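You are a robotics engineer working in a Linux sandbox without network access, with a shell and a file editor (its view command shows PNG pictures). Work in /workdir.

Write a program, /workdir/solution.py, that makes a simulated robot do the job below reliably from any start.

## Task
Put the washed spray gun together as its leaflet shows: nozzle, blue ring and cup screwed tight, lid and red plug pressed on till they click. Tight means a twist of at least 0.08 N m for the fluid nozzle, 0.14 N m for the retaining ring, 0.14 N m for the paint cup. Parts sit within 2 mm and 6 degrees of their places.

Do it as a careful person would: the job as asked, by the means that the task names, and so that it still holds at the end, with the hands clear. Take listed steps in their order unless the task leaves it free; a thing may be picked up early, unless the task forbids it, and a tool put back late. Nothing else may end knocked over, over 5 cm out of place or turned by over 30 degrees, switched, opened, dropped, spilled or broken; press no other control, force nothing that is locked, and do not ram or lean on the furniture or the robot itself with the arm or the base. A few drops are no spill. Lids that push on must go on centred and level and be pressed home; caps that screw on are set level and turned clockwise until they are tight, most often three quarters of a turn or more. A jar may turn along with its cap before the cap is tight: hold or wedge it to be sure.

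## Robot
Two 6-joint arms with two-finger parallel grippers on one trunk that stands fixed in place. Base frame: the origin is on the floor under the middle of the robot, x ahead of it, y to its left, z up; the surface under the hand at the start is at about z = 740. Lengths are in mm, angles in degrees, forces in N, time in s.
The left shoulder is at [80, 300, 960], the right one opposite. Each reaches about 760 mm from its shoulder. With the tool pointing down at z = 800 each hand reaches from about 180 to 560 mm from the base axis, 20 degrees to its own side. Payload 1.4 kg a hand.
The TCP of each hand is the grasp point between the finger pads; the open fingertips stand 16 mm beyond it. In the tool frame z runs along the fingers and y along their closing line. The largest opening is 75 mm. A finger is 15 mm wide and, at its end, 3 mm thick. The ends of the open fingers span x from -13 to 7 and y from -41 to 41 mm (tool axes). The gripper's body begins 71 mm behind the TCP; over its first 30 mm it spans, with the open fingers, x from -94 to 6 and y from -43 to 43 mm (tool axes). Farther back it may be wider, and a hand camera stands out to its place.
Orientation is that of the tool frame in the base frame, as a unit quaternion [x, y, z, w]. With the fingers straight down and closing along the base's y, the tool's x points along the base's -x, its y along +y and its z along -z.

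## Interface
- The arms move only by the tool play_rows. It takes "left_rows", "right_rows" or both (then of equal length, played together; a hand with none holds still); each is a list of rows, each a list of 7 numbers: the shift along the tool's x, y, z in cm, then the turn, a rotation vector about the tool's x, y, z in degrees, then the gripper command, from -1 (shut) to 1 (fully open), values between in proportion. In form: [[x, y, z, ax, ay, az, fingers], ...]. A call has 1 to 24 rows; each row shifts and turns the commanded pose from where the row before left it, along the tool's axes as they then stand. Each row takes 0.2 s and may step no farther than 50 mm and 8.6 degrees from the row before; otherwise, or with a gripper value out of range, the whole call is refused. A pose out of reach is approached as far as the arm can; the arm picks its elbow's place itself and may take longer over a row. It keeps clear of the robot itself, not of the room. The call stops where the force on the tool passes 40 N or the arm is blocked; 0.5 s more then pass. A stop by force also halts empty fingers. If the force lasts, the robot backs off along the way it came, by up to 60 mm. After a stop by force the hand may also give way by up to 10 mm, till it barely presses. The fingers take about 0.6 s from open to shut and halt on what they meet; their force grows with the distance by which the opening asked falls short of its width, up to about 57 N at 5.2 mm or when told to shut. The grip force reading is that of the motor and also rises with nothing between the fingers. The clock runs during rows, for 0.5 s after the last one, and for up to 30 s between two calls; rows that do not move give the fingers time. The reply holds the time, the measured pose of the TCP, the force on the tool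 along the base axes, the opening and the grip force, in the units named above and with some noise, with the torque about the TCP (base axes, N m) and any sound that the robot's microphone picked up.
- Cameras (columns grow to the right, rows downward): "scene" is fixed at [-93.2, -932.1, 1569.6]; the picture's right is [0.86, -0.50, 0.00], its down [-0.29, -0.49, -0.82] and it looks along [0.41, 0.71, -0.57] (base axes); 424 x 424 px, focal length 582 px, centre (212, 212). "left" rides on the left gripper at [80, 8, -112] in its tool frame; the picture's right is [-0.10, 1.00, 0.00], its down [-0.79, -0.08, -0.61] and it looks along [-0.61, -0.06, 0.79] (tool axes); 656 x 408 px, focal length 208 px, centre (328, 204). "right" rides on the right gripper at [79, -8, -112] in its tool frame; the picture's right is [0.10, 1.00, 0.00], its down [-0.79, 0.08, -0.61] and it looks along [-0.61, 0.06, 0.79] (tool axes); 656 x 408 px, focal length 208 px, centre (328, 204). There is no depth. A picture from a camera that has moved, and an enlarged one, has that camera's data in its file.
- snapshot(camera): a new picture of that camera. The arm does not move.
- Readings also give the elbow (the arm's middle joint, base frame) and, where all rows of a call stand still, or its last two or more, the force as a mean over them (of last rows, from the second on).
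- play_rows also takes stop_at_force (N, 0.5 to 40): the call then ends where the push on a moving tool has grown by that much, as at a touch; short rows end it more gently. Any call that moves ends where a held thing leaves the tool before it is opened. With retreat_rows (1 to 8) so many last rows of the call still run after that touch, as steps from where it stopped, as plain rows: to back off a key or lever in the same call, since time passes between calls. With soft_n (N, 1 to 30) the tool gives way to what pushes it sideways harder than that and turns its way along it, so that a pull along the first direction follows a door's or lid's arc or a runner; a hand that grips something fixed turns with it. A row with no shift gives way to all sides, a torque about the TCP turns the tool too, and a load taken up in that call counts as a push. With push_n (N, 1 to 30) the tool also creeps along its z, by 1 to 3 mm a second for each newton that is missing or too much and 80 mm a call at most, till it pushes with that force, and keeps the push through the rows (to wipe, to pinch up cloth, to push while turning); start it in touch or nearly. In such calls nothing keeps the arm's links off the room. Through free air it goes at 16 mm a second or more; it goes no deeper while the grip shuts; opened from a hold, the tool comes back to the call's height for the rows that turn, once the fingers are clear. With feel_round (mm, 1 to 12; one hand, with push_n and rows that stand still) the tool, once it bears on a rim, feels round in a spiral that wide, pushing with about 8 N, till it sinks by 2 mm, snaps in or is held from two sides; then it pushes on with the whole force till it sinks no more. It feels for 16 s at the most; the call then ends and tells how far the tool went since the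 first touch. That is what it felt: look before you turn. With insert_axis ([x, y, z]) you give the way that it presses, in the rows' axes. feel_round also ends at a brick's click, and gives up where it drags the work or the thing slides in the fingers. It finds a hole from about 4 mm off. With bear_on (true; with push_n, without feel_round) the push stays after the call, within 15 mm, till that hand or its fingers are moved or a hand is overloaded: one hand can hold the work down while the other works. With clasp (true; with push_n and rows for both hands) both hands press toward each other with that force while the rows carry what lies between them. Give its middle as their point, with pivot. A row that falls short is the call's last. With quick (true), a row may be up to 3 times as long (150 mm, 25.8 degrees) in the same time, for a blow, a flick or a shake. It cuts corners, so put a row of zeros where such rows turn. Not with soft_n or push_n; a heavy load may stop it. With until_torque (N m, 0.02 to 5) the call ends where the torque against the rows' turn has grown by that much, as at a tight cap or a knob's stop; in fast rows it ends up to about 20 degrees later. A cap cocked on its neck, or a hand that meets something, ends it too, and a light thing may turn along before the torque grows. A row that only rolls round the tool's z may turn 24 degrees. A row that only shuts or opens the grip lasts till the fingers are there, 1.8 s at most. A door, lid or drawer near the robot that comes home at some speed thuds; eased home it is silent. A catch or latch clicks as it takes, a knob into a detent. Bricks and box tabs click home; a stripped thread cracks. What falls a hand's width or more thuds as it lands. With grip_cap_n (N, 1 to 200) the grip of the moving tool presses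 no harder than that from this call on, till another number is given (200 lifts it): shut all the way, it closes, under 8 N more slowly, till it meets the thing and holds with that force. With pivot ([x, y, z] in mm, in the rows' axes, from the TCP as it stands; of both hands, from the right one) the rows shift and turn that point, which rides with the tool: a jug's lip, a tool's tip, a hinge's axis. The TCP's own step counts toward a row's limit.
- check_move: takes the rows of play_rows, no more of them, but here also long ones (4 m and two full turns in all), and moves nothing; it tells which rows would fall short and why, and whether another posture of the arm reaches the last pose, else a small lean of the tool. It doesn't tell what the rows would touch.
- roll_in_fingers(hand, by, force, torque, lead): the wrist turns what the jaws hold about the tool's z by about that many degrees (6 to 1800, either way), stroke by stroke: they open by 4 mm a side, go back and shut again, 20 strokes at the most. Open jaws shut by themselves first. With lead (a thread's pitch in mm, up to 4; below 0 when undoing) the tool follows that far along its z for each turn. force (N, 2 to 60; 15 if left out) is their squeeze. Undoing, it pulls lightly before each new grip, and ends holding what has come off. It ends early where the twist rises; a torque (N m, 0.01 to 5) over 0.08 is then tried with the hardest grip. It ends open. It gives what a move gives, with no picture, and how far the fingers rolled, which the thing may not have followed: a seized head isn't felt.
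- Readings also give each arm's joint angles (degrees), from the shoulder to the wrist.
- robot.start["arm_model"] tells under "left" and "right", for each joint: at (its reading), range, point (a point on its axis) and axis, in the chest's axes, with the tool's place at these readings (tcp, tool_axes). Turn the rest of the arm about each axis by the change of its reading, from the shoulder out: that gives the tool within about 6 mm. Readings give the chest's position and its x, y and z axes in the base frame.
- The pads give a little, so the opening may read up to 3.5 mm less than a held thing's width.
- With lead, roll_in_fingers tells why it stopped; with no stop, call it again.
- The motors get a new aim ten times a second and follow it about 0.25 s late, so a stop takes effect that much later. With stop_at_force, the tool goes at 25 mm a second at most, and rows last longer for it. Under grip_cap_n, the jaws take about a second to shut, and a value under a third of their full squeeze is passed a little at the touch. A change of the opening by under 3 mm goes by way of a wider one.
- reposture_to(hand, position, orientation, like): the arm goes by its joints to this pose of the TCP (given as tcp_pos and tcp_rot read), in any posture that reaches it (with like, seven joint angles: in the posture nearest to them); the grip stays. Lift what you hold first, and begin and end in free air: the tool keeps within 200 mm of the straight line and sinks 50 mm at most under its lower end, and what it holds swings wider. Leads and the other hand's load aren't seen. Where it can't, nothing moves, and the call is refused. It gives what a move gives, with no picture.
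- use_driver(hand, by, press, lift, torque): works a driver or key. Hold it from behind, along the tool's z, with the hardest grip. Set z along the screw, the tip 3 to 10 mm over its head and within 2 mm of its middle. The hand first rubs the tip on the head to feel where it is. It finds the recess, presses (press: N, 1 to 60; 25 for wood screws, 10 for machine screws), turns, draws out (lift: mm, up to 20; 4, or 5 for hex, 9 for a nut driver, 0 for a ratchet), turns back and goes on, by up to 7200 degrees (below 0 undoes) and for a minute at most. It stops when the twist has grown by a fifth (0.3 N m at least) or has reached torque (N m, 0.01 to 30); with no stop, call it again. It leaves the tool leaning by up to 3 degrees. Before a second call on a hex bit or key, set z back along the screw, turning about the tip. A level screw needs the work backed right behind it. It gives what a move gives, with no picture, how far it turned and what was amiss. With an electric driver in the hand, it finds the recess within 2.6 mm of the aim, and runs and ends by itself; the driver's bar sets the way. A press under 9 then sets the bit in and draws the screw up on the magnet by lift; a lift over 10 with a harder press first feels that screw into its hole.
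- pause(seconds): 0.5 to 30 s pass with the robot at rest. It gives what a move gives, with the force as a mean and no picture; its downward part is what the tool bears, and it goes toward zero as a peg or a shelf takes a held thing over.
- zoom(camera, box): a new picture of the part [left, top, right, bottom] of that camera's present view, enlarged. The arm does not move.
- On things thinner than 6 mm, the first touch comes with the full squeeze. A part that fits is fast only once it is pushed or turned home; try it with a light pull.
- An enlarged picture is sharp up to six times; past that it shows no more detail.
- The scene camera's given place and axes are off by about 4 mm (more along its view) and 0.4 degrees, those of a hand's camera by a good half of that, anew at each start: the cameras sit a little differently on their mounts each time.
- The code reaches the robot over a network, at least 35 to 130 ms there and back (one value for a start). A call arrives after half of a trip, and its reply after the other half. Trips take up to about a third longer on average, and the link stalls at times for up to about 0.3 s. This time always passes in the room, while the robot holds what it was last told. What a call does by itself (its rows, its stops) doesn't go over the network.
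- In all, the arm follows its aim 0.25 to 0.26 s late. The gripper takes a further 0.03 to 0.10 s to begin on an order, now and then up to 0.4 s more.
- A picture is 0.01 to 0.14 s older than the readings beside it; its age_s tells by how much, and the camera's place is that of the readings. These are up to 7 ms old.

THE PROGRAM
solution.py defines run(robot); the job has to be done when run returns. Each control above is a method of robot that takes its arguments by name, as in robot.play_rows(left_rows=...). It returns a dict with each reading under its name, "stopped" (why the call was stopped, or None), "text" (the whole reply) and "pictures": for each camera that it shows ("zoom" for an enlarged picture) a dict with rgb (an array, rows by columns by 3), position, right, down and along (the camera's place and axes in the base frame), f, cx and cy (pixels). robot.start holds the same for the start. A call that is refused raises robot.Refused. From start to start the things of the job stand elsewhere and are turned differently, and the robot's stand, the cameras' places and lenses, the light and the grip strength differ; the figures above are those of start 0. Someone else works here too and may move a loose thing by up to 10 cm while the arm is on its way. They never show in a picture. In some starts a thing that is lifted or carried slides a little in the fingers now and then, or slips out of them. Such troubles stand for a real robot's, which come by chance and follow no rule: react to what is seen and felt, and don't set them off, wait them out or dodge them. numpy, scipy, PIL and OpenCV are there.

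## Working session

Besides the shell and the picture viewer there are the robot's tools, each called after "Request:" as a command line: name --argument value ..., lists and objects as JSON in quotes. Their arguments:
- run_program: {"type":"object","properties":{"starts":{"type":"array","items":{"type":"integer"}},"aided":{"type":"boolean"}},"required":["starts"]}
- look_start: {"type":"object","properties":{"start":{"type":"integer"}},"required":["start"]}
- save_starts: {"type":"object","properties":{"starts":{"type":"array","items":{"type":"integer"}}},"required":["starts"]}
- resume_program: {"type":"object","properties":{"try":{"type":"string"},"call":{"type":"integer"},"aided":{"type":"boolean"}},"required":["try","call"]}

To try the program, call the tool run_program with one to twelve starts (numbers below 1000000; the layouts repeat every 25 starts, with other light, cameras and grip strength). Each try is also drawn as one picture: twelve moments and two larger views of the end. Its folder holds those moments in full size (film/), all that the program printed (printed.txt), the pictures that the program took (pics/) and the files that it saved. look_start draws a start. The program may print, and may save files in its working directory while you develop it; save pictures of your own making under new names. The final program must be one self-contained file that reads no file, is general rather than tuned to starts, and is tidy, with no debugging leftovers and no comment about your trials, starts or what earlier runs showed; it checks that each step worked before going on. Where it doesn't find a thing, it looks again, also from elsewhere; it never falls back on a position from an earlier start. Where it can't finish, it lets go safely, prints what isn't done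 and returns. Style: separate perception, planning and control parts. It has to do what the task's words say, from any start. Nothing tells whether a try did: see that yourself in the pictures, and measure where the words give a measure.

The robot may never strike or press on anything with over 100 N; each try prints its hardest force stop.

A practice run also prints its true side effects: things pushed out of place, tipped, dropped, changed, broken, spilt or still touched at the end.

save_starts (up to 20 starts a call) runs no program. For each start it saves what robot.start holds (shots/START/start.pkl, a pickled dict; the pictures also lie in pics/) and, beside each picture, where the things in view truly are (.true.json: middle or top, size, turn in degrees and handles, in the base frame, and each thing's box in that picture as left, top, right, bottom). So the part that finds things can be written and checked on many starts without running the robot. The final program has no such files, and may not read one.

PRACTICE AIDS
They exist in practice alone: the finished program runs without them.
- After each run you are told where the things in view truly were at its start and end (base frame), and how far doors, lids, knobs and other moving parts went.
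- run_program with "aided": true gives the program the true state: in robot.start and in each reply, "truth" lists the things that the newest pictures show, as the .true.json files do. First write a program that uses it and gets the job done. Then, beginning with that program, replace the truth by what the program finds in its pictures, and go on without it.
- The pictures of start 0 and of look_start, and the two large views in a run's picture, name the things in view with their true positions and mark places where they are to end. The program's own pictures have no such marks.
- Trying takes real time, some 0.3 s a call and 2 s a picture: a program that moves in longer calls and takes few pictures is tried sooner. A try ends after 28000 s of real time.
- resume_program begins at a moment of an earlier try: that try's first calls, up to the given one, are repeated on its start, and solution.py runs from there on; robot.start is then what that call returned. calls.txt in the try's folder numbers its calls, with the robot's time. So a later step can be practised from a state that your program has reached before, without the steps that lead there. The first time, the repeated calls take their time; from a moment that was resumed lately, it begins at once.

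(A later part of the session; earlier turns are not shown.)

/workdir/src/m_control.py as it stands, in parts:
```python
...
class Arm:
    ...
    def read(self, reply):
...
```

```bash
cd /workdir && cat src/a_geom.py src/b_calib.py; sed -n 1,32p src/d_fit.py
```

```text
"""Puts the spray gun together as its leaflet shows.

Lengths are in mm and angles in degrees, in the base frame unless said otherwise.
"""
import copy
import functools
import itertools
import re
from dataclasses import dataclass, field, replace

import cv2
import numpy as np
from scipy.sparse.csgraph import connected_components, dijkstra
from scipy.spatial import ConvexHull
from scipy.spatial.transform import Rotation

# =====================================================================================
# Geometry and kinematics
# =====================================================================================

UP = np.array([0.0, 0.0, 1.0])
RAD = np.pi / 180
HANDS = ("left", "right")
SIDE = {"left": 1.0, "right": -1.0}


def unit(v):
    v = np.asarray(v, float)
    return v / np.linalg.norm(v, axis=-1, keepdims=True)


def skew(v):
    """Cross-product matrices of one or many vectors."""
    v = np.asarray(v, float)
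    s = np.zeros(v.shape[:-1] + (3, 3))
    s[..., 0, 1], s[..., 0, 2], s[..., 1, 2] = -v[..., 2], v[..., 1], -v[..., 0]
    return s - np.swapaxes(s, -1, -2)


def turn(rotvec):
    """Rotation matrix of a rotation vector in degrees."""
    return cv2.Rodrigues(np.asarray(rotvec, float) * RAD)[0]


def rotvec(matrix):
    """Rotation vector, in degrees, of a rotation matrix."""
    return Rotation.from_matrix(matrix).as_rotvec(degrees=True)


def nearest_rotation(matrix):
    u, _, vt = np.linalg.svd(matrix)
    return u @ vt


def angle_between(a, b):
    return np.degrees(np.arccos(np.clip(unit(a) @ unit(b), -1, 1)))


def swing(a, b):
    """The least turn, as a rotation vector, that takes one direction to another."""
    return unit(np.cross(a, b) + [1e-9, 0, 0]) * angle_between(a, b)


def bearing(v):
    return np.degrees(np.arctan2(v[1], v[0]))


def wrap(angle, period=360.0):
    return (angle + period / 2) % period - period / 2


def level_way(heading):
    return np.array([np.cos(heading * RAD), np.sin(heading * RAD), 0.0])


@dataclass
class Pose:
    """A place p and axes R (columns)."""
    p: np.ndarray
    R: np.ndarray

    def __matmul__(self, other):
        return Pose(self.p + self.R @ other.p, self.R @ other.R)

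    def inverse(self):
        return Pose(-self.R.T @ self.p, self.R.T)

    def out(self, points):
        """From this frame into its parent."""
        return np.asarray(points, float) @ self.R.T + self.p

    def into(self, points):
        """From the parent into this frame."""
        return (np.asarray(points, float) - self.p) @ self.R

    def shifted(self, by):
        return Pose(self.p + by, self.R)

    def turned(self, by, about):
        r = turn(by)
        return Pose(about + r @ (self.p - about), r @ self.R)


def tool_axes(heading, lean, roll=0.0):
    """Fingers pointing down, leaned by `lean` toward `heading`; with no roll they close level."""
    down = np.diag([-1.0, 1.0, -1.0])
    return turn([0, 0, heading]) @ turn([0, -lean, 0]) @ down @ turn([0, 0, roll])


def tool_heading(tool):
    return bearing(np.cross(tool.R[:, 1], UP))


@dataclass
class Posture:
    """An arm at some joint angles: its tool, and a point on and the direction of each joint's axis."""
    tool: Pose
    points: np.ndarray
    axes: np.ndarray

    def jacobian(self, point=None):
        """Shift of a point on the tool (mm) and turn of the tool (degrees) per degree of each joint."""
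        lever = (self.tool.p if point is None else point) - self.points
        return np.vstack([(skew(self.axes) @ lever[..., None])[..., 0].T * RAD, self.axes.T])

    def weight(self):
        """Rough torque (N m) of the arm's own weight on each joint."""
        points = self.points
        centres = np.vstack([(points[[0, 1, 2, 4, 5]] + points[[0, 2, 3, 4, 5]]) / 2, self.tool.out([-40, 0, -100])])
        borne = np.triu(np.tile([0, 14.4, 9.6, 4.6, 3.9, 7.8], (6, 1)))
        lever = (borne @ centres - borne.sum(1)[:, None] * points) / 1000
        return self.axes[:, 1] * lever[:, 0] - self.axes[:, 0] * lever[:, 1]


class Chain:
    """The six joints of one arm, as the robot describes them."""
    USED = [0, 1, 3, 4, 5, 6]

    def __init__(self, start, hand):
        model = start["arm_model"][hand]
        chest = np.round(start["chest position"])
        self.at = np.array(model["at"])[self.USED]
        self.range = np.array(model["range"])[self.USED]
        self.home = Posture(Pose(np.array(model["tcp"]) + chest, nearest_rotation(np.array(model["tool_axes"]).T)),
                            np.array(model["point"])[self.USED] + chest, unit(np.array(model["axis"])[self.USED]))
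        self.shoulder, self.crosses = self.home.points[0], skew(self.home.axes)

    def posture(self, q):
        home, angles = self.home, ((q - self.at) * RAD)[:, None, None]
        links = np.tile(np.eye(4), (6, 1, 1))
        links[:, :3, :3] += np.sin(angles) * self.crosses + (1 - np.cos(angles)) * (self.crosses @ self.crosses)
        links[:, :3, 3] = home.points - (links[:, :3, :3] @ home.points[..., None])[..., 0]
        links = np.array(list(itertools.accumulate(links, np.matmul)))
        turns, shifts = links[:, :3, :3], links[:, :3, 3]
        return Posture(Pose(shifts[-1], turns[-1]) @ home.tool,
                       (turns @ home.points[..., None])[..., 0] + shifts, (turns @ home.axes[..., None])[..., 0])

    def pose(self, q):
        return self.posture(q).tool

    def solve(self, goal, guess, forward=None):
        """Joint angles near the guess that give this pose, or None. forward: the pose for given angles, if not the chain's own."""
        q = np.array(guess, float)
        for _ in range(24):
            posture = self.posture(q)
            tool = forward(q) if forward else posture.tool
            miss = np.r_[goal.p - tool.p, cv2.Rodrigues(goal.R @ tool.R.T)[0].ravel() / RAD]
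            if np.abs(miss).max() < (0.02 if forward else 0.002):
                return q
            jac = posture.jacobian()
            step = np.linalg.solve(jac.T @ jac + 1e-3 * np.eye(6), jac.T @ miss)
            q += step * min(1.0, 20 / np.abs(step).max())
        return None

    def margin(self, q):
        """How far the nearest joint is from its end."""
        return np.minimum(q - self.range[:, 0], self.range[:, 1] - q).min()


class ArmModel:
    """Where a hand and its camera truly are for given motor readings.

    Its parameters: six joint offsets, three compliances (shoulder, elbow, wrist), the play of the joints,
    a shift of the hand, and the shift and turn of the camera on its mount. The offsets come with a shift of
    their own, which keeps the TCP true at home. The joints make these shifts together, so they stray far
    from their readings when the arm is stretched.
    """
    PRIOR = np.r_[np.zeros(6), 0.035, 0.04, 0.3, 0.12, np.zeros(9)]
    SPREAD = np.r_[0.6, 0.6, 0.6, 3, 3, 3, 0.015, 0.025, 0.07, 0.04, 4, 4, 4, 2, 2, 2, 0.2, 0.2, 0.2]
    OF_JOINTS = 13      # so many of them bear on the joints

    def __init__(self, start, hand):
        self.chain = Chain(start, hand)
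        self.given_mount = self.chain.home.tool.inverse() @ camera_pose(start["pictures"][hand])
        self.home_shifts = self.chain.home.jacobian()[:3]
        self.params = self.PRIOR.copy()
        self.stand = Pose(np.zeros(3), np.eye(3))       # sets the robot upright over the bench
        self.trim = np.zeros(3)                         # a local correction, from the last look at the gun

    def error_basis(self, q, slack):
        """Joint errors per unit of each parameter. slack: where each link rests in its play, -1 to 1."""
        posture = self.chain.posture(q)
        load, shifts = posture.weight(), np.linalg.inv(posture.jacobian())[:, :3]
        held = np.tanh(load / 0.15)
        basis = np.hstack([np.eye(6) - shifts @ self.home_shifts, np.zeros((6, 4)), shifts])
        basis[1, 6], basis[2, 7], basis[3:, 8] = load[1], load[2], load[3:]
        basis[:, 9] = held + (1 - np.abs(held)) * slack * [1, 1, 1, 0.5, 0.5, 0.5]
        return basis

    def errors(self, q, slack=0.0):
        return self.error_basis(q, slack) @ self.params[:self.OF_JOINTS]

    def tool(self, q, slack=0.0):
        return (self.stand @ self.chain.pose(q + self.errors(q, slack))).shifted(self.trim)

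    def joints(self, q):
        """A point on the axis of each joint."""
        return self.stand.out(self.chain.posture(q + self.errors(q)).points)

    def mount(self):
        shift, tilt = self.params[self.OF_JOINTS:].reshape(2, 3)
        return Pose(self.given_mount.p + shift, turn(tilt) @ self.given_mount.R)

    def bend(self, q):
        """The angle of the elbow, read or true, whichever is the straighter."""
        return q[2] + min(self.errors(q)[2], 0)

    def motor_angles(self, goal, guess, slack=0.0):
        """The readings at which the tool truly has this pose, or None."""
        q = self.chain.solve(goal, guess, lambda q: self.tool(q, slack))
        return q if q is not None and self.bend(q) > 26 else None


def camera_pose(picture):
    axes = np.array([picture["right"], picture["down"], picture["along"]], float).T
    return Pose(np.array(picture["position"], float), nearest_rotation(axes))


@dataclass
class View:
    """A picture of a hand's camera, with the state of the arm that took it."""
    rgb: np.ndarray
    f: float
    centre: np.ndarray
    hand: str
    q: np.ndarray
    slack: np.ndarray
    opening: float
    tool: Pose = None
    camera: Pose = None
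    foreign: tuple = None       # the pose and opening of the other hand, where that is in the picture

    def project(self, points):
        """Pixels and depths of points."""
        local = self.camera.into(points)
        depth = np.maximum(local[..., 2:], 1e-6)
        return self.f * local[..., :2] / depth + self.centre, local[..., 2]

    def rays(self, pixels):
        xy = (np.asarray(pixels, float) - self.centre) / self.f
        return unit(np.concatenate([xy, np.ones_like(xy[..., :1])], -1)) @ self.camera.R.T

    def redraw(self, image, plane, size, smoothing=cv2.INTER_LINEAR):
        """A picture of this view on another plane; zero where it shows nothing. plane: the way from the camera for (column, row, 1)."""
        lens = np.array([[self.f, 0, self.centre[0]], [0, self.f, self.centre[1]], [0, 0, 1]])
        mapping = lens @ self.camera.R.T @ plane
        drawn = cv2.warpPerspective(image, mapping, size, flags=smoothing | cv2.WARP_INVERSE_MAP)
        rows, columns = np.ogrid[:size[1], :size[0]]
        drawn[mapping[2, 0] * columns + mapping[2, 1] * rows + mapping[2, 2] < 20] = 0
        return drawn

    def shows(self, pixels, border=0):
        height, width = self.rgb.shape[:2]
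        u, v = pixels[..., 0], pixels[..., 1]
        return (u >= border) & (v >= border) & (u <= width - 1 - border) & (v <= height - 1 - border)


def box_corners(x, y, z):
    return np.array([[a, b, c] for a in x for b in y for c in z], float)


FINGER_SECTIONS = ((16, -6.5, 7, 2.6), (-6, -26, 7, 8.5), (-58, -70, 7, 40), (-72, -70, 7, 40))    # z, x from, x to, thickness
FINGER_CORNER = np.array([7.0, 0.0, 16.0])      # the lowest point of the fingers when the hand leans


def hand_solids(opening):
    """Convex pieces of the gripper, in the tool frame: the tips and roots of the fingers, and the body."""
    solids = []
    for sections in (FINGER_SECTIONS[:2], FINGER_SECTIONS[1:]):
        for side in (1, -1):
            solids.append(np.array([(x, side * (opening / 2 + y), z) for z, low, high, thick in sections
                                    for x, y in ((low, 0), (high, 0), (low + thick / 8, thick), (high - thick / 3, thick))]))
    return solids + [box_corners((-94, 6), (-45, 45), (-69, -101)), box_corners((-78, -10), (-34, 34), (-100, -190))]


def hand_mask(view, grow):
    """True where the camera's own hand may cover the picture, grown by so many pixels."""
    mask = np.zeros(view.rgb.shape[:2], np.uint8)
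    for solid in hand_solids(view.opening):
        pixels = np.clip(view.project(view.tool.out(solid))[0], -2e4, 2e4)
        cv2.fillConvexPoly(mask, cv2.convexHull(np.round(pixels).astype(np.int32)), 1)
    return cv2.dilate(mask, np.ones((2 * grow + 1,) * 2, np.uint8)) > 0


# =====================================================================================
# Perception: calibration of the arms from their own pictures
# =====================================================================================

def level_features(view):
    """Features of a picture, found after redrawing it as a level camera facing the bench would see it."""
    f, size = 400.0, (650, 820)
    facing = turn([0, 35, 0]) @ np.array([[0, 0, 1], [-1, 0, 0], [0, -1, 0.0]])
    layers = np.dstack([cv2.cvtColor(view.rgb, cv2.COLOR_RGB2GRAY), 255 * np.uint8(~hand_mask(view, 6))])
    sift = cv2.SIFT_create(nfeatures=1200, contrastThreshold=0.015)
    level, descriptors = [], []
    for corner in ((-size[0], -size[1] / 2), (0, -size[1] / 2)):       # half by half, which takes less memory
        plane = facing @ np.array([[1, 0, corner[0]], [0, 1, corner[1]], [0, 0, f]])
        grey, free = cv2.split(view.redraw(layers, plane, size, cv2.INTER_CUBIC))
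        found = {k.pt: k for k in sift.detect(grey, cv2.erode(np.uint8(free > 127), np.ones((11, 11), np.uint8))) if 2.2 < k.size < 20}
        for k in found.values():
            k.angle = 0
        if found:
            keys, described = sift.compute(grey, list(found.values()))
            level += [np.add(k.pt, corner) - 0.25 for k in keys]
            descriptors += list(described)
    if len(level) < 20:
        return None
    rays = unit(np.c_[level, np.full(len(level), f)] @ facing.T)
    return np.array(level), view.project(view.camera.p + rays)[0], np.array(descriptors)


def match_tracks(views):
    """Sightings (view, point, u, v) of points that three or more views show."""
    features = [level_features(view) for view in views]
    parent = {}

    def root(key):
        while parent.setdefault(key, key) != key:
            parent[key] = key = parent[parent[key]]
        return key

    for i, a in enumerate(features):
        for j, b in enumerate(features[:i]):
            if a is None or b is None:
                continue
            gap = (a[2] ** 2).sum(1)[:, None] + (b[2] ** 2).sum(1) - 2 * a[2] @ b[2].T
            best, second = np.partition(gap, 1, axis=1)[:, :2].T
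            other = gap.argmin(1)
            mine = np.flatnonzero((best < 0.6 * second) & (best < 230 ** 2) & (gap.argmin(0)[other] == np.arange(len(gap))))
            for _ in range(3):      # one flat surface after another
                if len(mine) < 10:
                    break
                _, fits = cv2.findHomography(a[0][mine], b[0][other[mine]], cv2.RANSAC, 2.5)
                if fits is None or fits.sum() < 9:
                    break
                for k in mine[fits[:, 0] > 0]:
                    first, last = root((i, k)), root((j, other[k]))
                    parent[first] = last
                mine = mine[fits[:, 0] == 0]
    groups = {}
    for key in list(parent):
        groups.setdefault(root(key), []).append(key)
    tracks = [t for t in groups.values() if len(t) >= 3 and len({i for i, _ in t}) == len(t)]
    return np.array([(i, n, *features[i][1][k]) for n, track in enumerate(tracks) for i, k in track]).reshape(-1, 4)


def meeting_points(origins, rays, index, count):
    """For each index, the point nearest to its rays; drawn gently to half a metre along them."""
    across = np.eye(3) * (1 + 1e-3) - rays[:, :, None] * rays[:, None, :]
    lhs, rhs = np.zeros((count, 3, 3)), np.zeros((count, 3))
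    np.add.at(lhs, index, across)
    np.add.at(rhs, index, (across @ (origins + 500 * rays)[..., None])[..., 0])
    return np.linalg.solve(lhs, rhs[..., None])[..., 0]


def calibrate(models, views, sightings):
    """Fits the arm models to the sightings by bundle adjustment and puts the views in their true places.

    Returns the points and each sighting's miss in pixels.
    """
    seen_in, index, pixels = sightings[:, 0].astype(int), sightings[:, 1].astype(int), sightings[:, 2:]
    count, size = index.max() + 1, len(ArmModel.PRIOR)
    origins = np.array([v.camera.p for v in views])[seen_in]
    points = meeting_points(origins, np.array([views[i].rays(px) for i, px in zip(seen_in, pixels)]), index, count)
    prior = np.r_[ArmModel.PRIOR, ArmModel.PRIOR, np.zeros(6 * len(views))]
    spread = np.r_[ArmModel.SPREAD, ArmModel.SPREAD, np.tile([0.07, 0.03, 0.03, 0.04, 0.07, 0.07], len(views))]
    state = prior.copy()
    f = np.array([v.f for v in views])[seen_in]
    centre = np.array([v.centre for v in views])[seen_in]
    rounds = 22
    for step in range(rounds + 1):
        link = np.zeros((6 * len(views), len(state)))       # camera motion per unknown
        for n, hand in enumerate(HANDS):
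            models[hand].params = state[n * size:(n + 1) * size].copy()
        for i, view in enumerate(views):
            model, first, own = models[view.hand], HANDS.index(view.hand) * size, 2 * size + 6 * i
            posture = model.chain.posture(view.q + model.errors(view.q, view.slack) + state[own:own + 6])
            view.tool = posture.tool
            view.camera = view.tool @ model.mount()
            jac, last = posture.jacobian(view.camera.p), first + ArmModel.OF_JOINTS
            rows = link[6 * i:6 * i + 6]
            rows[:, own:own + 6] = jac
            rows[:, first:last] = jac @ model.error_basis(view.q, view.slack)
            rows[:3, last:last + 3] = rows[3:, last + 3:last + 6] = view.tool.R
        axes = np.array([v.camera.R for v in views])[seen_in]
        offset = points[index] - np.array([v.camera.p for v in views])[seen_in]
        local = np.einsum("nij,ni->nj", axes, offset)
        depth = np.maximum(local[:, 2:], 20)
        miss = f[:, None] * local[:, :2] / depth + centre - pixels
        if step == rounds:
            return points, np.linalg.norm(miss, axis=1)
        weight = 1 / (1 + (miss ** 2).sum(1) / max(0.4, 25 * 0.7 ** step) ** 2) / max(0.35, 5 * 0.7 ** step) ** 2
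        by_point = np.concatenate([np.tile(np.eye(2), (len(f), 1, 1)), -(local[:, :2] / depth)[..., None]], 2)
        by_point = (f[:, None] / depth)[..., None] * by_point @ axes.transpose(0, 2, 1)
        by_camera = np.concatenate([-by_point, by_point @ skew(offset) * RAD], 2)
        wp, wc = (j.transpose(0, 2, 1) * weight[:, None, None] for j in (by_point, by_camera))
        h_point, g_point = np.tile(np.eye(3) * 2e-5, (count, 1, 1)), np.zeros((count, 3))
        h_camera, g_camera = np.zeros((len(views), 6, len(views), 6)), np.zeros((len(views), 6))
        mixed = np.zeros((len(views), 6, count, 3))
        np.add.at(h_point, index, wp @ by_point)
        np.add.at(g_point, index, (wp @ miss[..., None])[..., 0])
        np.add.at(h_camera, (seen_in, slice(None), seen_in), wc @ by_camera)
        np.add.at(g_camera, seen_in, (wc @ miss[..., None])[..., 0])
        mixed[seen_in, :, index] = wc @ by_point
        mixed = mixed.reshape(-1, count, 3)
        inverse = np.linalg.inv(h_point)
        through = np.einsum("cpi,pij->cpj", mixed, inverse).reshape(len(mixed), -1)
        reduced = h_camera.reshape(len(mixed), -1) - through @ mixed.reshape(len(mixed), -1).T
        pull = spread ** -2.0
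        pull[2 * size:] /= 1 + (state[2 * size:] / (2.5 * spread[2 * size:])) ** 2      # a lone odd view counts little
        gradient = link.T @ (g_camera.ravel() - through @ g_point.ravel()) + (state - prior) * pull
        change = -np.linalg.solve(link.T @ reduced @ link + np.diag(pull), gradient)
        state += change
        points = points - (inverse @ (g_point + np.einsum("cpi,c->pi", mixed, link @ change))[..., None])[..., 0]


def firm_points(views, sightings, points, misses):
    """The points whose places the sightings fix to a few millimetres."""
    index = sightings[:, 1].astype(int)
    offsets = points[index] - np.array([view.camera.p for view in views])[sightings[:, 0].astype(int)]
    rays, weights = unit(offsets), (misses < 1) * (views[0].f / 0.3) ** 2 / (offsets ** 2).sum(1)
    information = np.zeros((len(points), 3, 3))
    np.add.at(information, index, (np.eye(3) - rays[:, :, None] * rays[:, None]) * weights[:, None, None])
    return points[(np.linalg.eigvalsh(information)[:, 0] > 3.0 ** -2) & (np.bincount(index, misses > 1) < 0.2 * np.bincount(index))]


# =====================================================================================
# Perception: fitting the outline of a shape to pictures
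# =====================================================================================

@dataclass(eq=False)
class Shape:
    """A turned body: its cross-section as (radius, height) corners, going out and up round the solid.

    rims names the corners that show as edges, soft those that show only in outline; lines are further straight edges; blocks are
    boxes (low corner, high corner) that stand on it. Its edges repeat every `period` degrees.
    """
    profile: list
    rims: tuple
    soft: tuple = ()
    lines: np.ndarray = field(default_factory=lambda: np.zeros((0, 2, 3)))
    blocks: tuple = ()
    period: float = 0.0
    plain: tuple = ()       # sides of the profile whose outline is not to be used

    CELL = 0.1

    def __post_init__(self):
        self.profile = np.array(self.profile, float)
        corners = np.vstack([self.profile[:, 1:], np.reshape(self.blocks, (-1, 3))[:, 2:], self.lines.reshape(-1, 3)[:, 2:]])
        self.radius = max(self.profile[:, 0].max(), np.linalg.norm(self.lines[..., :2], axis=-1).max(initial=0))
        self.bottom, self.top = corners.min(), corners.max()
        self.middle = np.array([0, 0, (self.bottom + self.top) / 2])
        self.reach = np.hypot(self.radius, (self.top - self.bottom) / 2)
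        cells = np.round((self.profile - [0, self.bottom]) / self.CELL).astype(np.int32) + [0, 1]
        self.solid = np.zeros(cells.max(0)[::-1] + 3, np.uint8)
```

```bash
cd /workdir && cat src/*.py > /tmp/final.py && python3 -m pyflakes /tmp/final.py 2>&1 | head; python3 - <<'EOF'
import ast,re,collections
s=open('/tmp/final.py').read();t=ast.parse(s)
names=collections.Counter(re.findall(r'[A-Za-z_]\w*',re.sub(r'""".*?"""|#[^\n]*','',s,flags=re.S)))
for n in ast.walk(t):
    if isinstance(n,(ast.FunctionDef,ast.ClassDef)):
        if names[n.name]<2 and not n.name.startswith('__'): print('unused',n.name)
    if isinstance(n,ast.FunctionDef):
        used={x.id for x in ast.walk(n) if isinstance(x,ast.Name) and isinstance(x.ctx,ast.Load)}
        for a in n.args.args:
            if a.arg not in used and a.arg!='self': print('arg',n.name,a.arg)
        for x in ast.walk(n):
            if isinstance(x,ast.Name) and isinstance(x.ctx,ast.Store) and x.id not in used and x.id!='_': print('var',n.name,x.id)
        if not ast.get_docstring(n) and n.end_lineno-n.lineno>7: print('nodoc',n.name,n.end_lineno-n.lineno)
    if isinstance(n,ast.Attribute) and isinstance(n.ctx,ast.Store) and names[n.attr]<2: print('attr',n.attr)
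    if isinstance(n,ast.ClassDef) and not ast.get_docstring(n): print('nodoc class',n.name)
for n in t.body:
    if isinstance(n,ast.Assign):
        for x in ast.walk(n.targets[0]):
            if isinstance(x,ast.Name) and names[x.id]<2: print('const',x.id)
L=[len(l) for l in s.split('\n')];print(len(L),sum(l>130 for l in L),sum(l>140 for l in L),max(L))
EOF
for f in runs/054*/log.txt; do awk '/MOUNT ring/,/MOUNT filter/' $f | grep "  strokes -\|  strokes [0-9]\|line " | awk '{ if ($2=="strokes") printf "S%s ", $3; else { for(i=1;i<=NF;i++) if ($i=="line") printf "L%s ", $(i+1) } } END {print ""}'; done
```

```text
python3.13: No module named pyflakes
nodoc class Body
nodoc class Fit
nodoc class Bench
nodoc class Grasp
nodoc class Job
nodoc posture 8
nodoc __init__ 10
nodoc __post_init__ 10
nodoc __init__ 12
nodoc __init__ 16
nodoc __init__ 8
nodoc __init__ 13
nodoc find_gun 13
nodoc find_parts 19
nodoc pick 18
nodoc carry_out 11
2809 67 20 163
L0.6 S-1800 L0.5 
L14.0 S13.95 L14.0 L0.8 S-1800 L0.5 
L0.1 S-1800 L0.1 
L-0.5 S-1800 L-0.8 
L-0.3 S-1800 L-0.5 
L0.2 S-1800 L0.7 
L-0.2 S-1800 L-0.7 
L-3.7 S-3.65 L-3.9 L0.2 S-1800 L-0.1 
L0.3 S-1800 L-0.0 
L-0.4 S-1800 L-0.2 
L0.1 S-1800 L0.0 
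L-0.1 S-1800 L0.2 
```

```bash
cd /workdir && awk 'length>130 {print FILENAME":"FNR": "$0}' src/*.py
```

```text
src/a_geom.py:162:         """Joint angles near the guess that give this pose, or None. forward: the pose for given angles, if not the chain's own."""
src/a_geom.py:264:         """A picture of this view on another plane; zero where it shows nothing. plane: the way from the camera for (column, row, 1)."""
src/b_calib.py:17:         found = {k.pt: k for k in sift.detect(grey, cv2.erode(np.uint8(free > 127), np.ones((11, 11), np.uint8))) if 2.2 < k.size < 20}
src/b_calib.py:142:     return points[(np.linalg.eigvalsh(information)[:, 0] > 3.0 ** -2) & (np.bincount(index, misses > 1) < 0.2 * np.bincount(index))]
src/c_table.py:35:         laid = np.vstack([grid.lay(v, np.dstack([tones(v.rgb), np.float32(~hand_mask(v, 5))]), table).reshape(-1, 4) for v in views])
src/c_table.py:67:         agreement.append(cv2.resize((total ** 2 - squares) / (count * (count - 1) + 20), None, fx=1 / tile, fy=1 / tile, interpolation=cv2.INTER_AREA).ravel())
src/d_fit.py:248:     shifts = np.stack(np.meshgrid(*[cell * np.arange(-int(span / cell), int(span / cell) + 1) for span in spans]), -1).reshape(-1, 3)
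src/d_fit.py:307:             pull = np.c_[normals, -(normals * local[:, :2]).sum(1) / local[:, 2]] / local[:, 2:] @ view.camera.R.T * view.f / scale
src/e_parts.py:37: HEAD = Shape([(0, -43), (14, -43), (18, -34.8), (18, -22.5), (16.8, -20.7), (7, -20.7), (7, -9.5), (5.8, -8.1), (3.7, -8.1), (3.7, -2), (3, 0), (0, 0)],
src/e_parts.py:39: INLET = Shape([(0, -30.5), (10.5, -30.5), (10.5, -12.2), (6.9, -12.2), (6.9, -2), (6.2, 0), (5.1, 0), (4.6, -0.5), (4.6, -14), (0, -14)],
src/e_parts.py:74:         return [(self.blob, foot) for foot in self.feet] + [(side, self.shape.radius - (side.low + side.high) / 2)] * (not self.flat)
src/e_parts.py:102:     Part("nozzle", Shape([(3.9, 0), (9.4, 0), (9.4, 10), (8.5, 10), (8.5, 12), (1.25, 20.2), (1.25, 22.4), (0, 22.4), (0, 9), (3.9, 9)],
src/e_parts.py:106:     Part("air cap", Shape([(2.1, 0), (16.5, 0), (16.5, 4), (14.4, 4), (14.4, 20.2), (11.8, 24), (2.1, 24)], rims=(1, 2, 5, 6), soft=(4,),
src/e_parts.py:110:     Part("ring", Shape([(18.5, 0), (21.2, 0), (22, 2.2), (22, 18.1), (19.35, 24), (14.8, 24), (14.8, 20.4), (18.5, 20.4)], rims=(0, 4, 5), soft=(1, 2, 3, 6)),
src/e_parts.py:111:          Blob("blue", 20, 2, 22), "head", width=44, pinch=4, squeeze=20, entry=6, rest=-20.6, seat=-24.4, fit="screw", torque=0.42),
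src/e_parts.py:112:     Part("filter", Shape([(0, 0), (2.9, 0), (4.25, 2.4), (4.25, 11), (6, 11), (6, 26), (4.3, 28), (0, 28)], rims=(4, 6), soft=(1, 2)),
src/e_parts.py:115:     Part("cup", Shape([(9, 0), (11, 0), (11, 14.3), (25, 32.3), (25, 85), (23.3, 85), (23.3, 32.3), (9, 14.3)], rims=(0, 1, 4, 5), soft=(3,)),
src/e_parts.py:118:     Part("strainer", Shape([(0, 0), (20, 0), (21.5, 2), (21.5, 12), (25, 12), (25, 21), (18.9, 21), (18.9, 2), (0, 2)], rims=(2, 4, 5, 6)),
src/e_parts.py:120:     Part("lid", Shape([(25.5, 0), (28.5, 0), (28.5, 15.9), (26, 18.5), (7, 18.5), (7, 22), (3.9, 22), (3, 21), (3, 15), (25.5, 15)],
src/e_parts.py:123:     Part("plug", Shape([(0, 0), (1.8, 0), (2.9, 1.5), (2.9, 6), (6.85, 6), (6.85, 16.7), (5.5, 18.1), (0, 18.1)], rims=(4, 6), soft=(2,)),
src/e_parts.py:124:          Blob("red", 6, 7, 17), "inlet", width=14, pinch=8, squeeze=20, entry=88.4, rest=83.4, seat=82.4, fit="press", holder=(6, 12)),
src/f_survey.py:41:             nearness = np.float32(view.f / 208 * 300 ** 2 / (((grid.places - view.camera.p[:2]) ** 2).sum(2) + (view.camera.p[2] - table) ** 2))
src/f_survey.py:99:         for score, inlet in self.candidates([(INLET_BLOB, HEAD_HEIGHT + higher + off) for off in range(-6, 7, 3)], count=2 * count):
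src/g_close.py:15:                             for r in np.linspace(max(blob.hole, blob.radius / 2), blob.radius, 3) for z in np.linspace(blob.low, blob.high, 4)])
src/g_close.py:86:     """Shifts the view, across its line of sight, so that it shows the place where that is known to be. Returns the shift, or None.
src/g_close.py:104:     fits = [refine(views, body, [2, 2, 2, 3, 3, 5], others, reach=2.0) for body in (trials[0], search(views, trials, spans, others, heading))]
src/h_bench.py:48:         return gun + self.boards + self.clutter + [body_obstacle(b) for b in self.bodies(without) + self.unknown + list(self.holders.values())]
src/k_plan.py:75:               block(tool, (-60, 7), (-wide - 25, wide + 25), (-50, -20)), block(tool, (-25, 7), (-wide - 10, wide + 10), (-20, 16)),
src/k_plan.py:100:     groups = [(tool.out(plate), 22), (tool.out(strung((10, 0, -120), (60, 0, -120), 3)), 18), (tool.out([CAMERA_BALL[0]]), CAMERA_BALL[1]),
src/k_plan.py:101:               (strung(tool.out([-44, 0, -120]), joints[4], 3), 40), (strung(joints[4], joints[3], 3), 42), (strung(joints[3], joints[2], 7), 45)]
src/k_plan.py:162:     """Further holds that serve to move the part, each as: the tool's pose, the width that the fingers shut to, what more they need, a cost.
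src/k_plan.py:168:         return [(grasp_pose(high, body.pose.p - short * width * level_way(heading), heading, lean).turned(swing(UP, body.axis), body.pose.p), width, 0, 10 * short)
src/k_plan.py:169:                 for lean in (0, 15, 30, 40, 45, 50, 53, 56, 58) for heading in facing + np.arange(-110, 111, 10) for short in (0, 0.07, 0.14, 0.2)]
src/k_plan.py:180:         holds.append((kept_over(body.lowest, Pose(point - axes @ [0, 0, 11], axes)), width, more, cost + 3 * (body.on_head and lean > -30)))
src/k_plan.py:241:         return all(self.clearance(start + t * (goal - start)) >= min(self.BERTH, first + 0.06 * t * length, last + 0.06 * (1 - t) * length)
src/k_plan.py:265:         """Postures that lead away from this one: small steps toward more room while it is tight, then free air above and around."""
src/k_plan.py:279:         backs = [0 * UP] + [-far * level_way(facing + aside) for far, aside in ((25, 0), (70, 0), (130, 0), (70, 50), (70, -50), (70, 90), (70, -90))]
src/k_plan.py:305:         """Joint angles from which the camera sees the point below its fingers, or None. dislike: a cost for each place of the camera."""
src/k_plan.py:323:         costs = np.array([np.inf if self.angles(pose.shifted(rise * UP)) is None else self.cost(pose, part.width + 2 * FINGER_GAP) for pose in poses])
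src/k_plan.py:357:             takes = [self.approach(body, pose, part.width, gap) for pose in fitting_holds(part, body, self.facing(body.middle), lean)]
src/k_plan.py:363:                 wanted = middle if yaw is None or body.lies else middle + wrap(tool_heading(grasp.pose) + yaw - body.yaw - middle, 180)
src/k_plan.py:372:         return self.best_first([(take[0] + cost, take[1]) for pose, width, more, cost in moving_holds(part, body, self.facing(body.middle))
src/k_plan.py:376:         """The same grasp at those of these spots where the hand can leave the part. One on its head is laid on its side, if it can be."""
src/k_plan.py:384:             if take := self.approach(body.turned(twist).shifted(shift), pose.turned(twist, body.middle).shifted(shift), grasp.width, FINGER_GAP):
src/m_control.py:82:         """The same way with more rows where they would be too long, or where the joints stray fast from their readings and so lag."""
src/m_control.py:85:             step, stray = self.chain.pose(a).inverse() @ self.chain.pose(b), np.abs(self.model.errors(b) - self.model.errors(a)).max()
src/m_control.py:131:             if all(np.linalg.norm(b.p - a.p) <= step and np.linalg.norm(rotvec(b.R @ a.R.T)) <= step * 3 / 16 for a, b in zip(poses, poses[1:])):
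src/m_control.py:208:         poses = [start.turned(UP * angle * t, point).shifted(-UP * sink * t) for t in eased(int(np.ceil(abs(angle) / step + 1.5)))]
src/m_control.py:212:         """Brings a point of the tool to its place in the goal pose; each move scatters, so it may take several. Returns the miss."""
src/n_scout.py:29:                 q = planner.angles(Pose((np.array([x, y, z]) + shift) * [1, side, 1], tool_axes(side * heading, lean, side * roll)))
src/n_scout.py:69:                 if min(fit.support for fit in fits.values()) > FAIR_SUPPORT and np.hypot(np.hypot(*apart[:2]) - aside, apart[2] - higher) < 4:
src/n_scout.py:91:         bench.unknown = [a for a in bench.unknown if all(np.hypot(*(a.middle - b.middle)[:2]) > a.shape.radius + 25 for b in bench.bodies())]
src/n_scout.py:100:         guesses = volume.guesses([part for name, part in PARTS.items() if name not in bench.loose and name not in bench.fitted], fixed | known)
src/n_scout.py:104:                 places[:0] = [place for score, place in gains.candidates(PARTS[name].looks, known | volume.unseen, 3) if score > 0.04]
src/n_scout.py:117:         """Fits of the part near a place, from more sides the less sure they are. Once work has begun, it may well have fallen over."""
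src/n_scout.py:178:             if np.linalg.norm(line) > 360 or angle_between(line, -UP) < 25 or dislike(wide.camera.p) > 0.3 or not in_sight(wide, ball).all():
src/n_scout.py:189:         if np.linalg.norm(line) > 300 or angle_between(line, -UP) < 45 or not in_sight(wide, point + 15 * np.vstack([np.eye(3), -np.eye(3)])).all():
src/n_scout.py:220:         """Trims an arm, and its view, by a place on the gun; the less the arm has moved since it last saw that, the less it can be off."""
src/o_fitter.py:49:         """A hand, its grasp, and that grasp at a handier place, if possible one from which the part can be taken to the gun; or None."""
src/o_fitter.py:63:         if name == self.part.name or self.part.seat + shape.top < self.hover + 10 or np.hypot(*(body.middle - self.seat)[:2]) > 150:
src/o_fitter.py:110:         arm.feel_way(arm.raised(16) if in_holder(self.part, body, self.bench.table) else arm.tool.shifted(16 * unit(grasp.lift) + UP))
src/o_fitter.py:148:         self.grasp = Grasp(body, self.arm.tool, self.part.width, self.part.width + 2 * FINGER_GAP, 50 * UP, (low + high) / 2, (low, high))
src/o_fitter.py:290:         self.arm.go_round(start, self.arm.held.pose.p, self.grasp.span[0] - tool_heading(start), free=False, until_torque=self.part.torque)
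src/o_fitter.py:315:         self.reach_down(grasp_pose(part, foot, middle + part.by_flats * wrap(body.yaw - middle, 60), lean), lift + self.seat - foot)
src/o_fitter.py:381:             self.bench.fitted[part.name] = Body(part.shape, upright([*(body.pose.p if loosely else self.seat)[:2], self.seat[2]], body.yaw))
src/p_job.py:52:         """Tries a step with the fitter's part till it works, or an earlier part has to be done again. Ends with the hand empty."""
src/p_job.py:130:         """After some trouble: gets the hands into free air, and forgets what may no longer be so. afresh: a held part is put away."""
```

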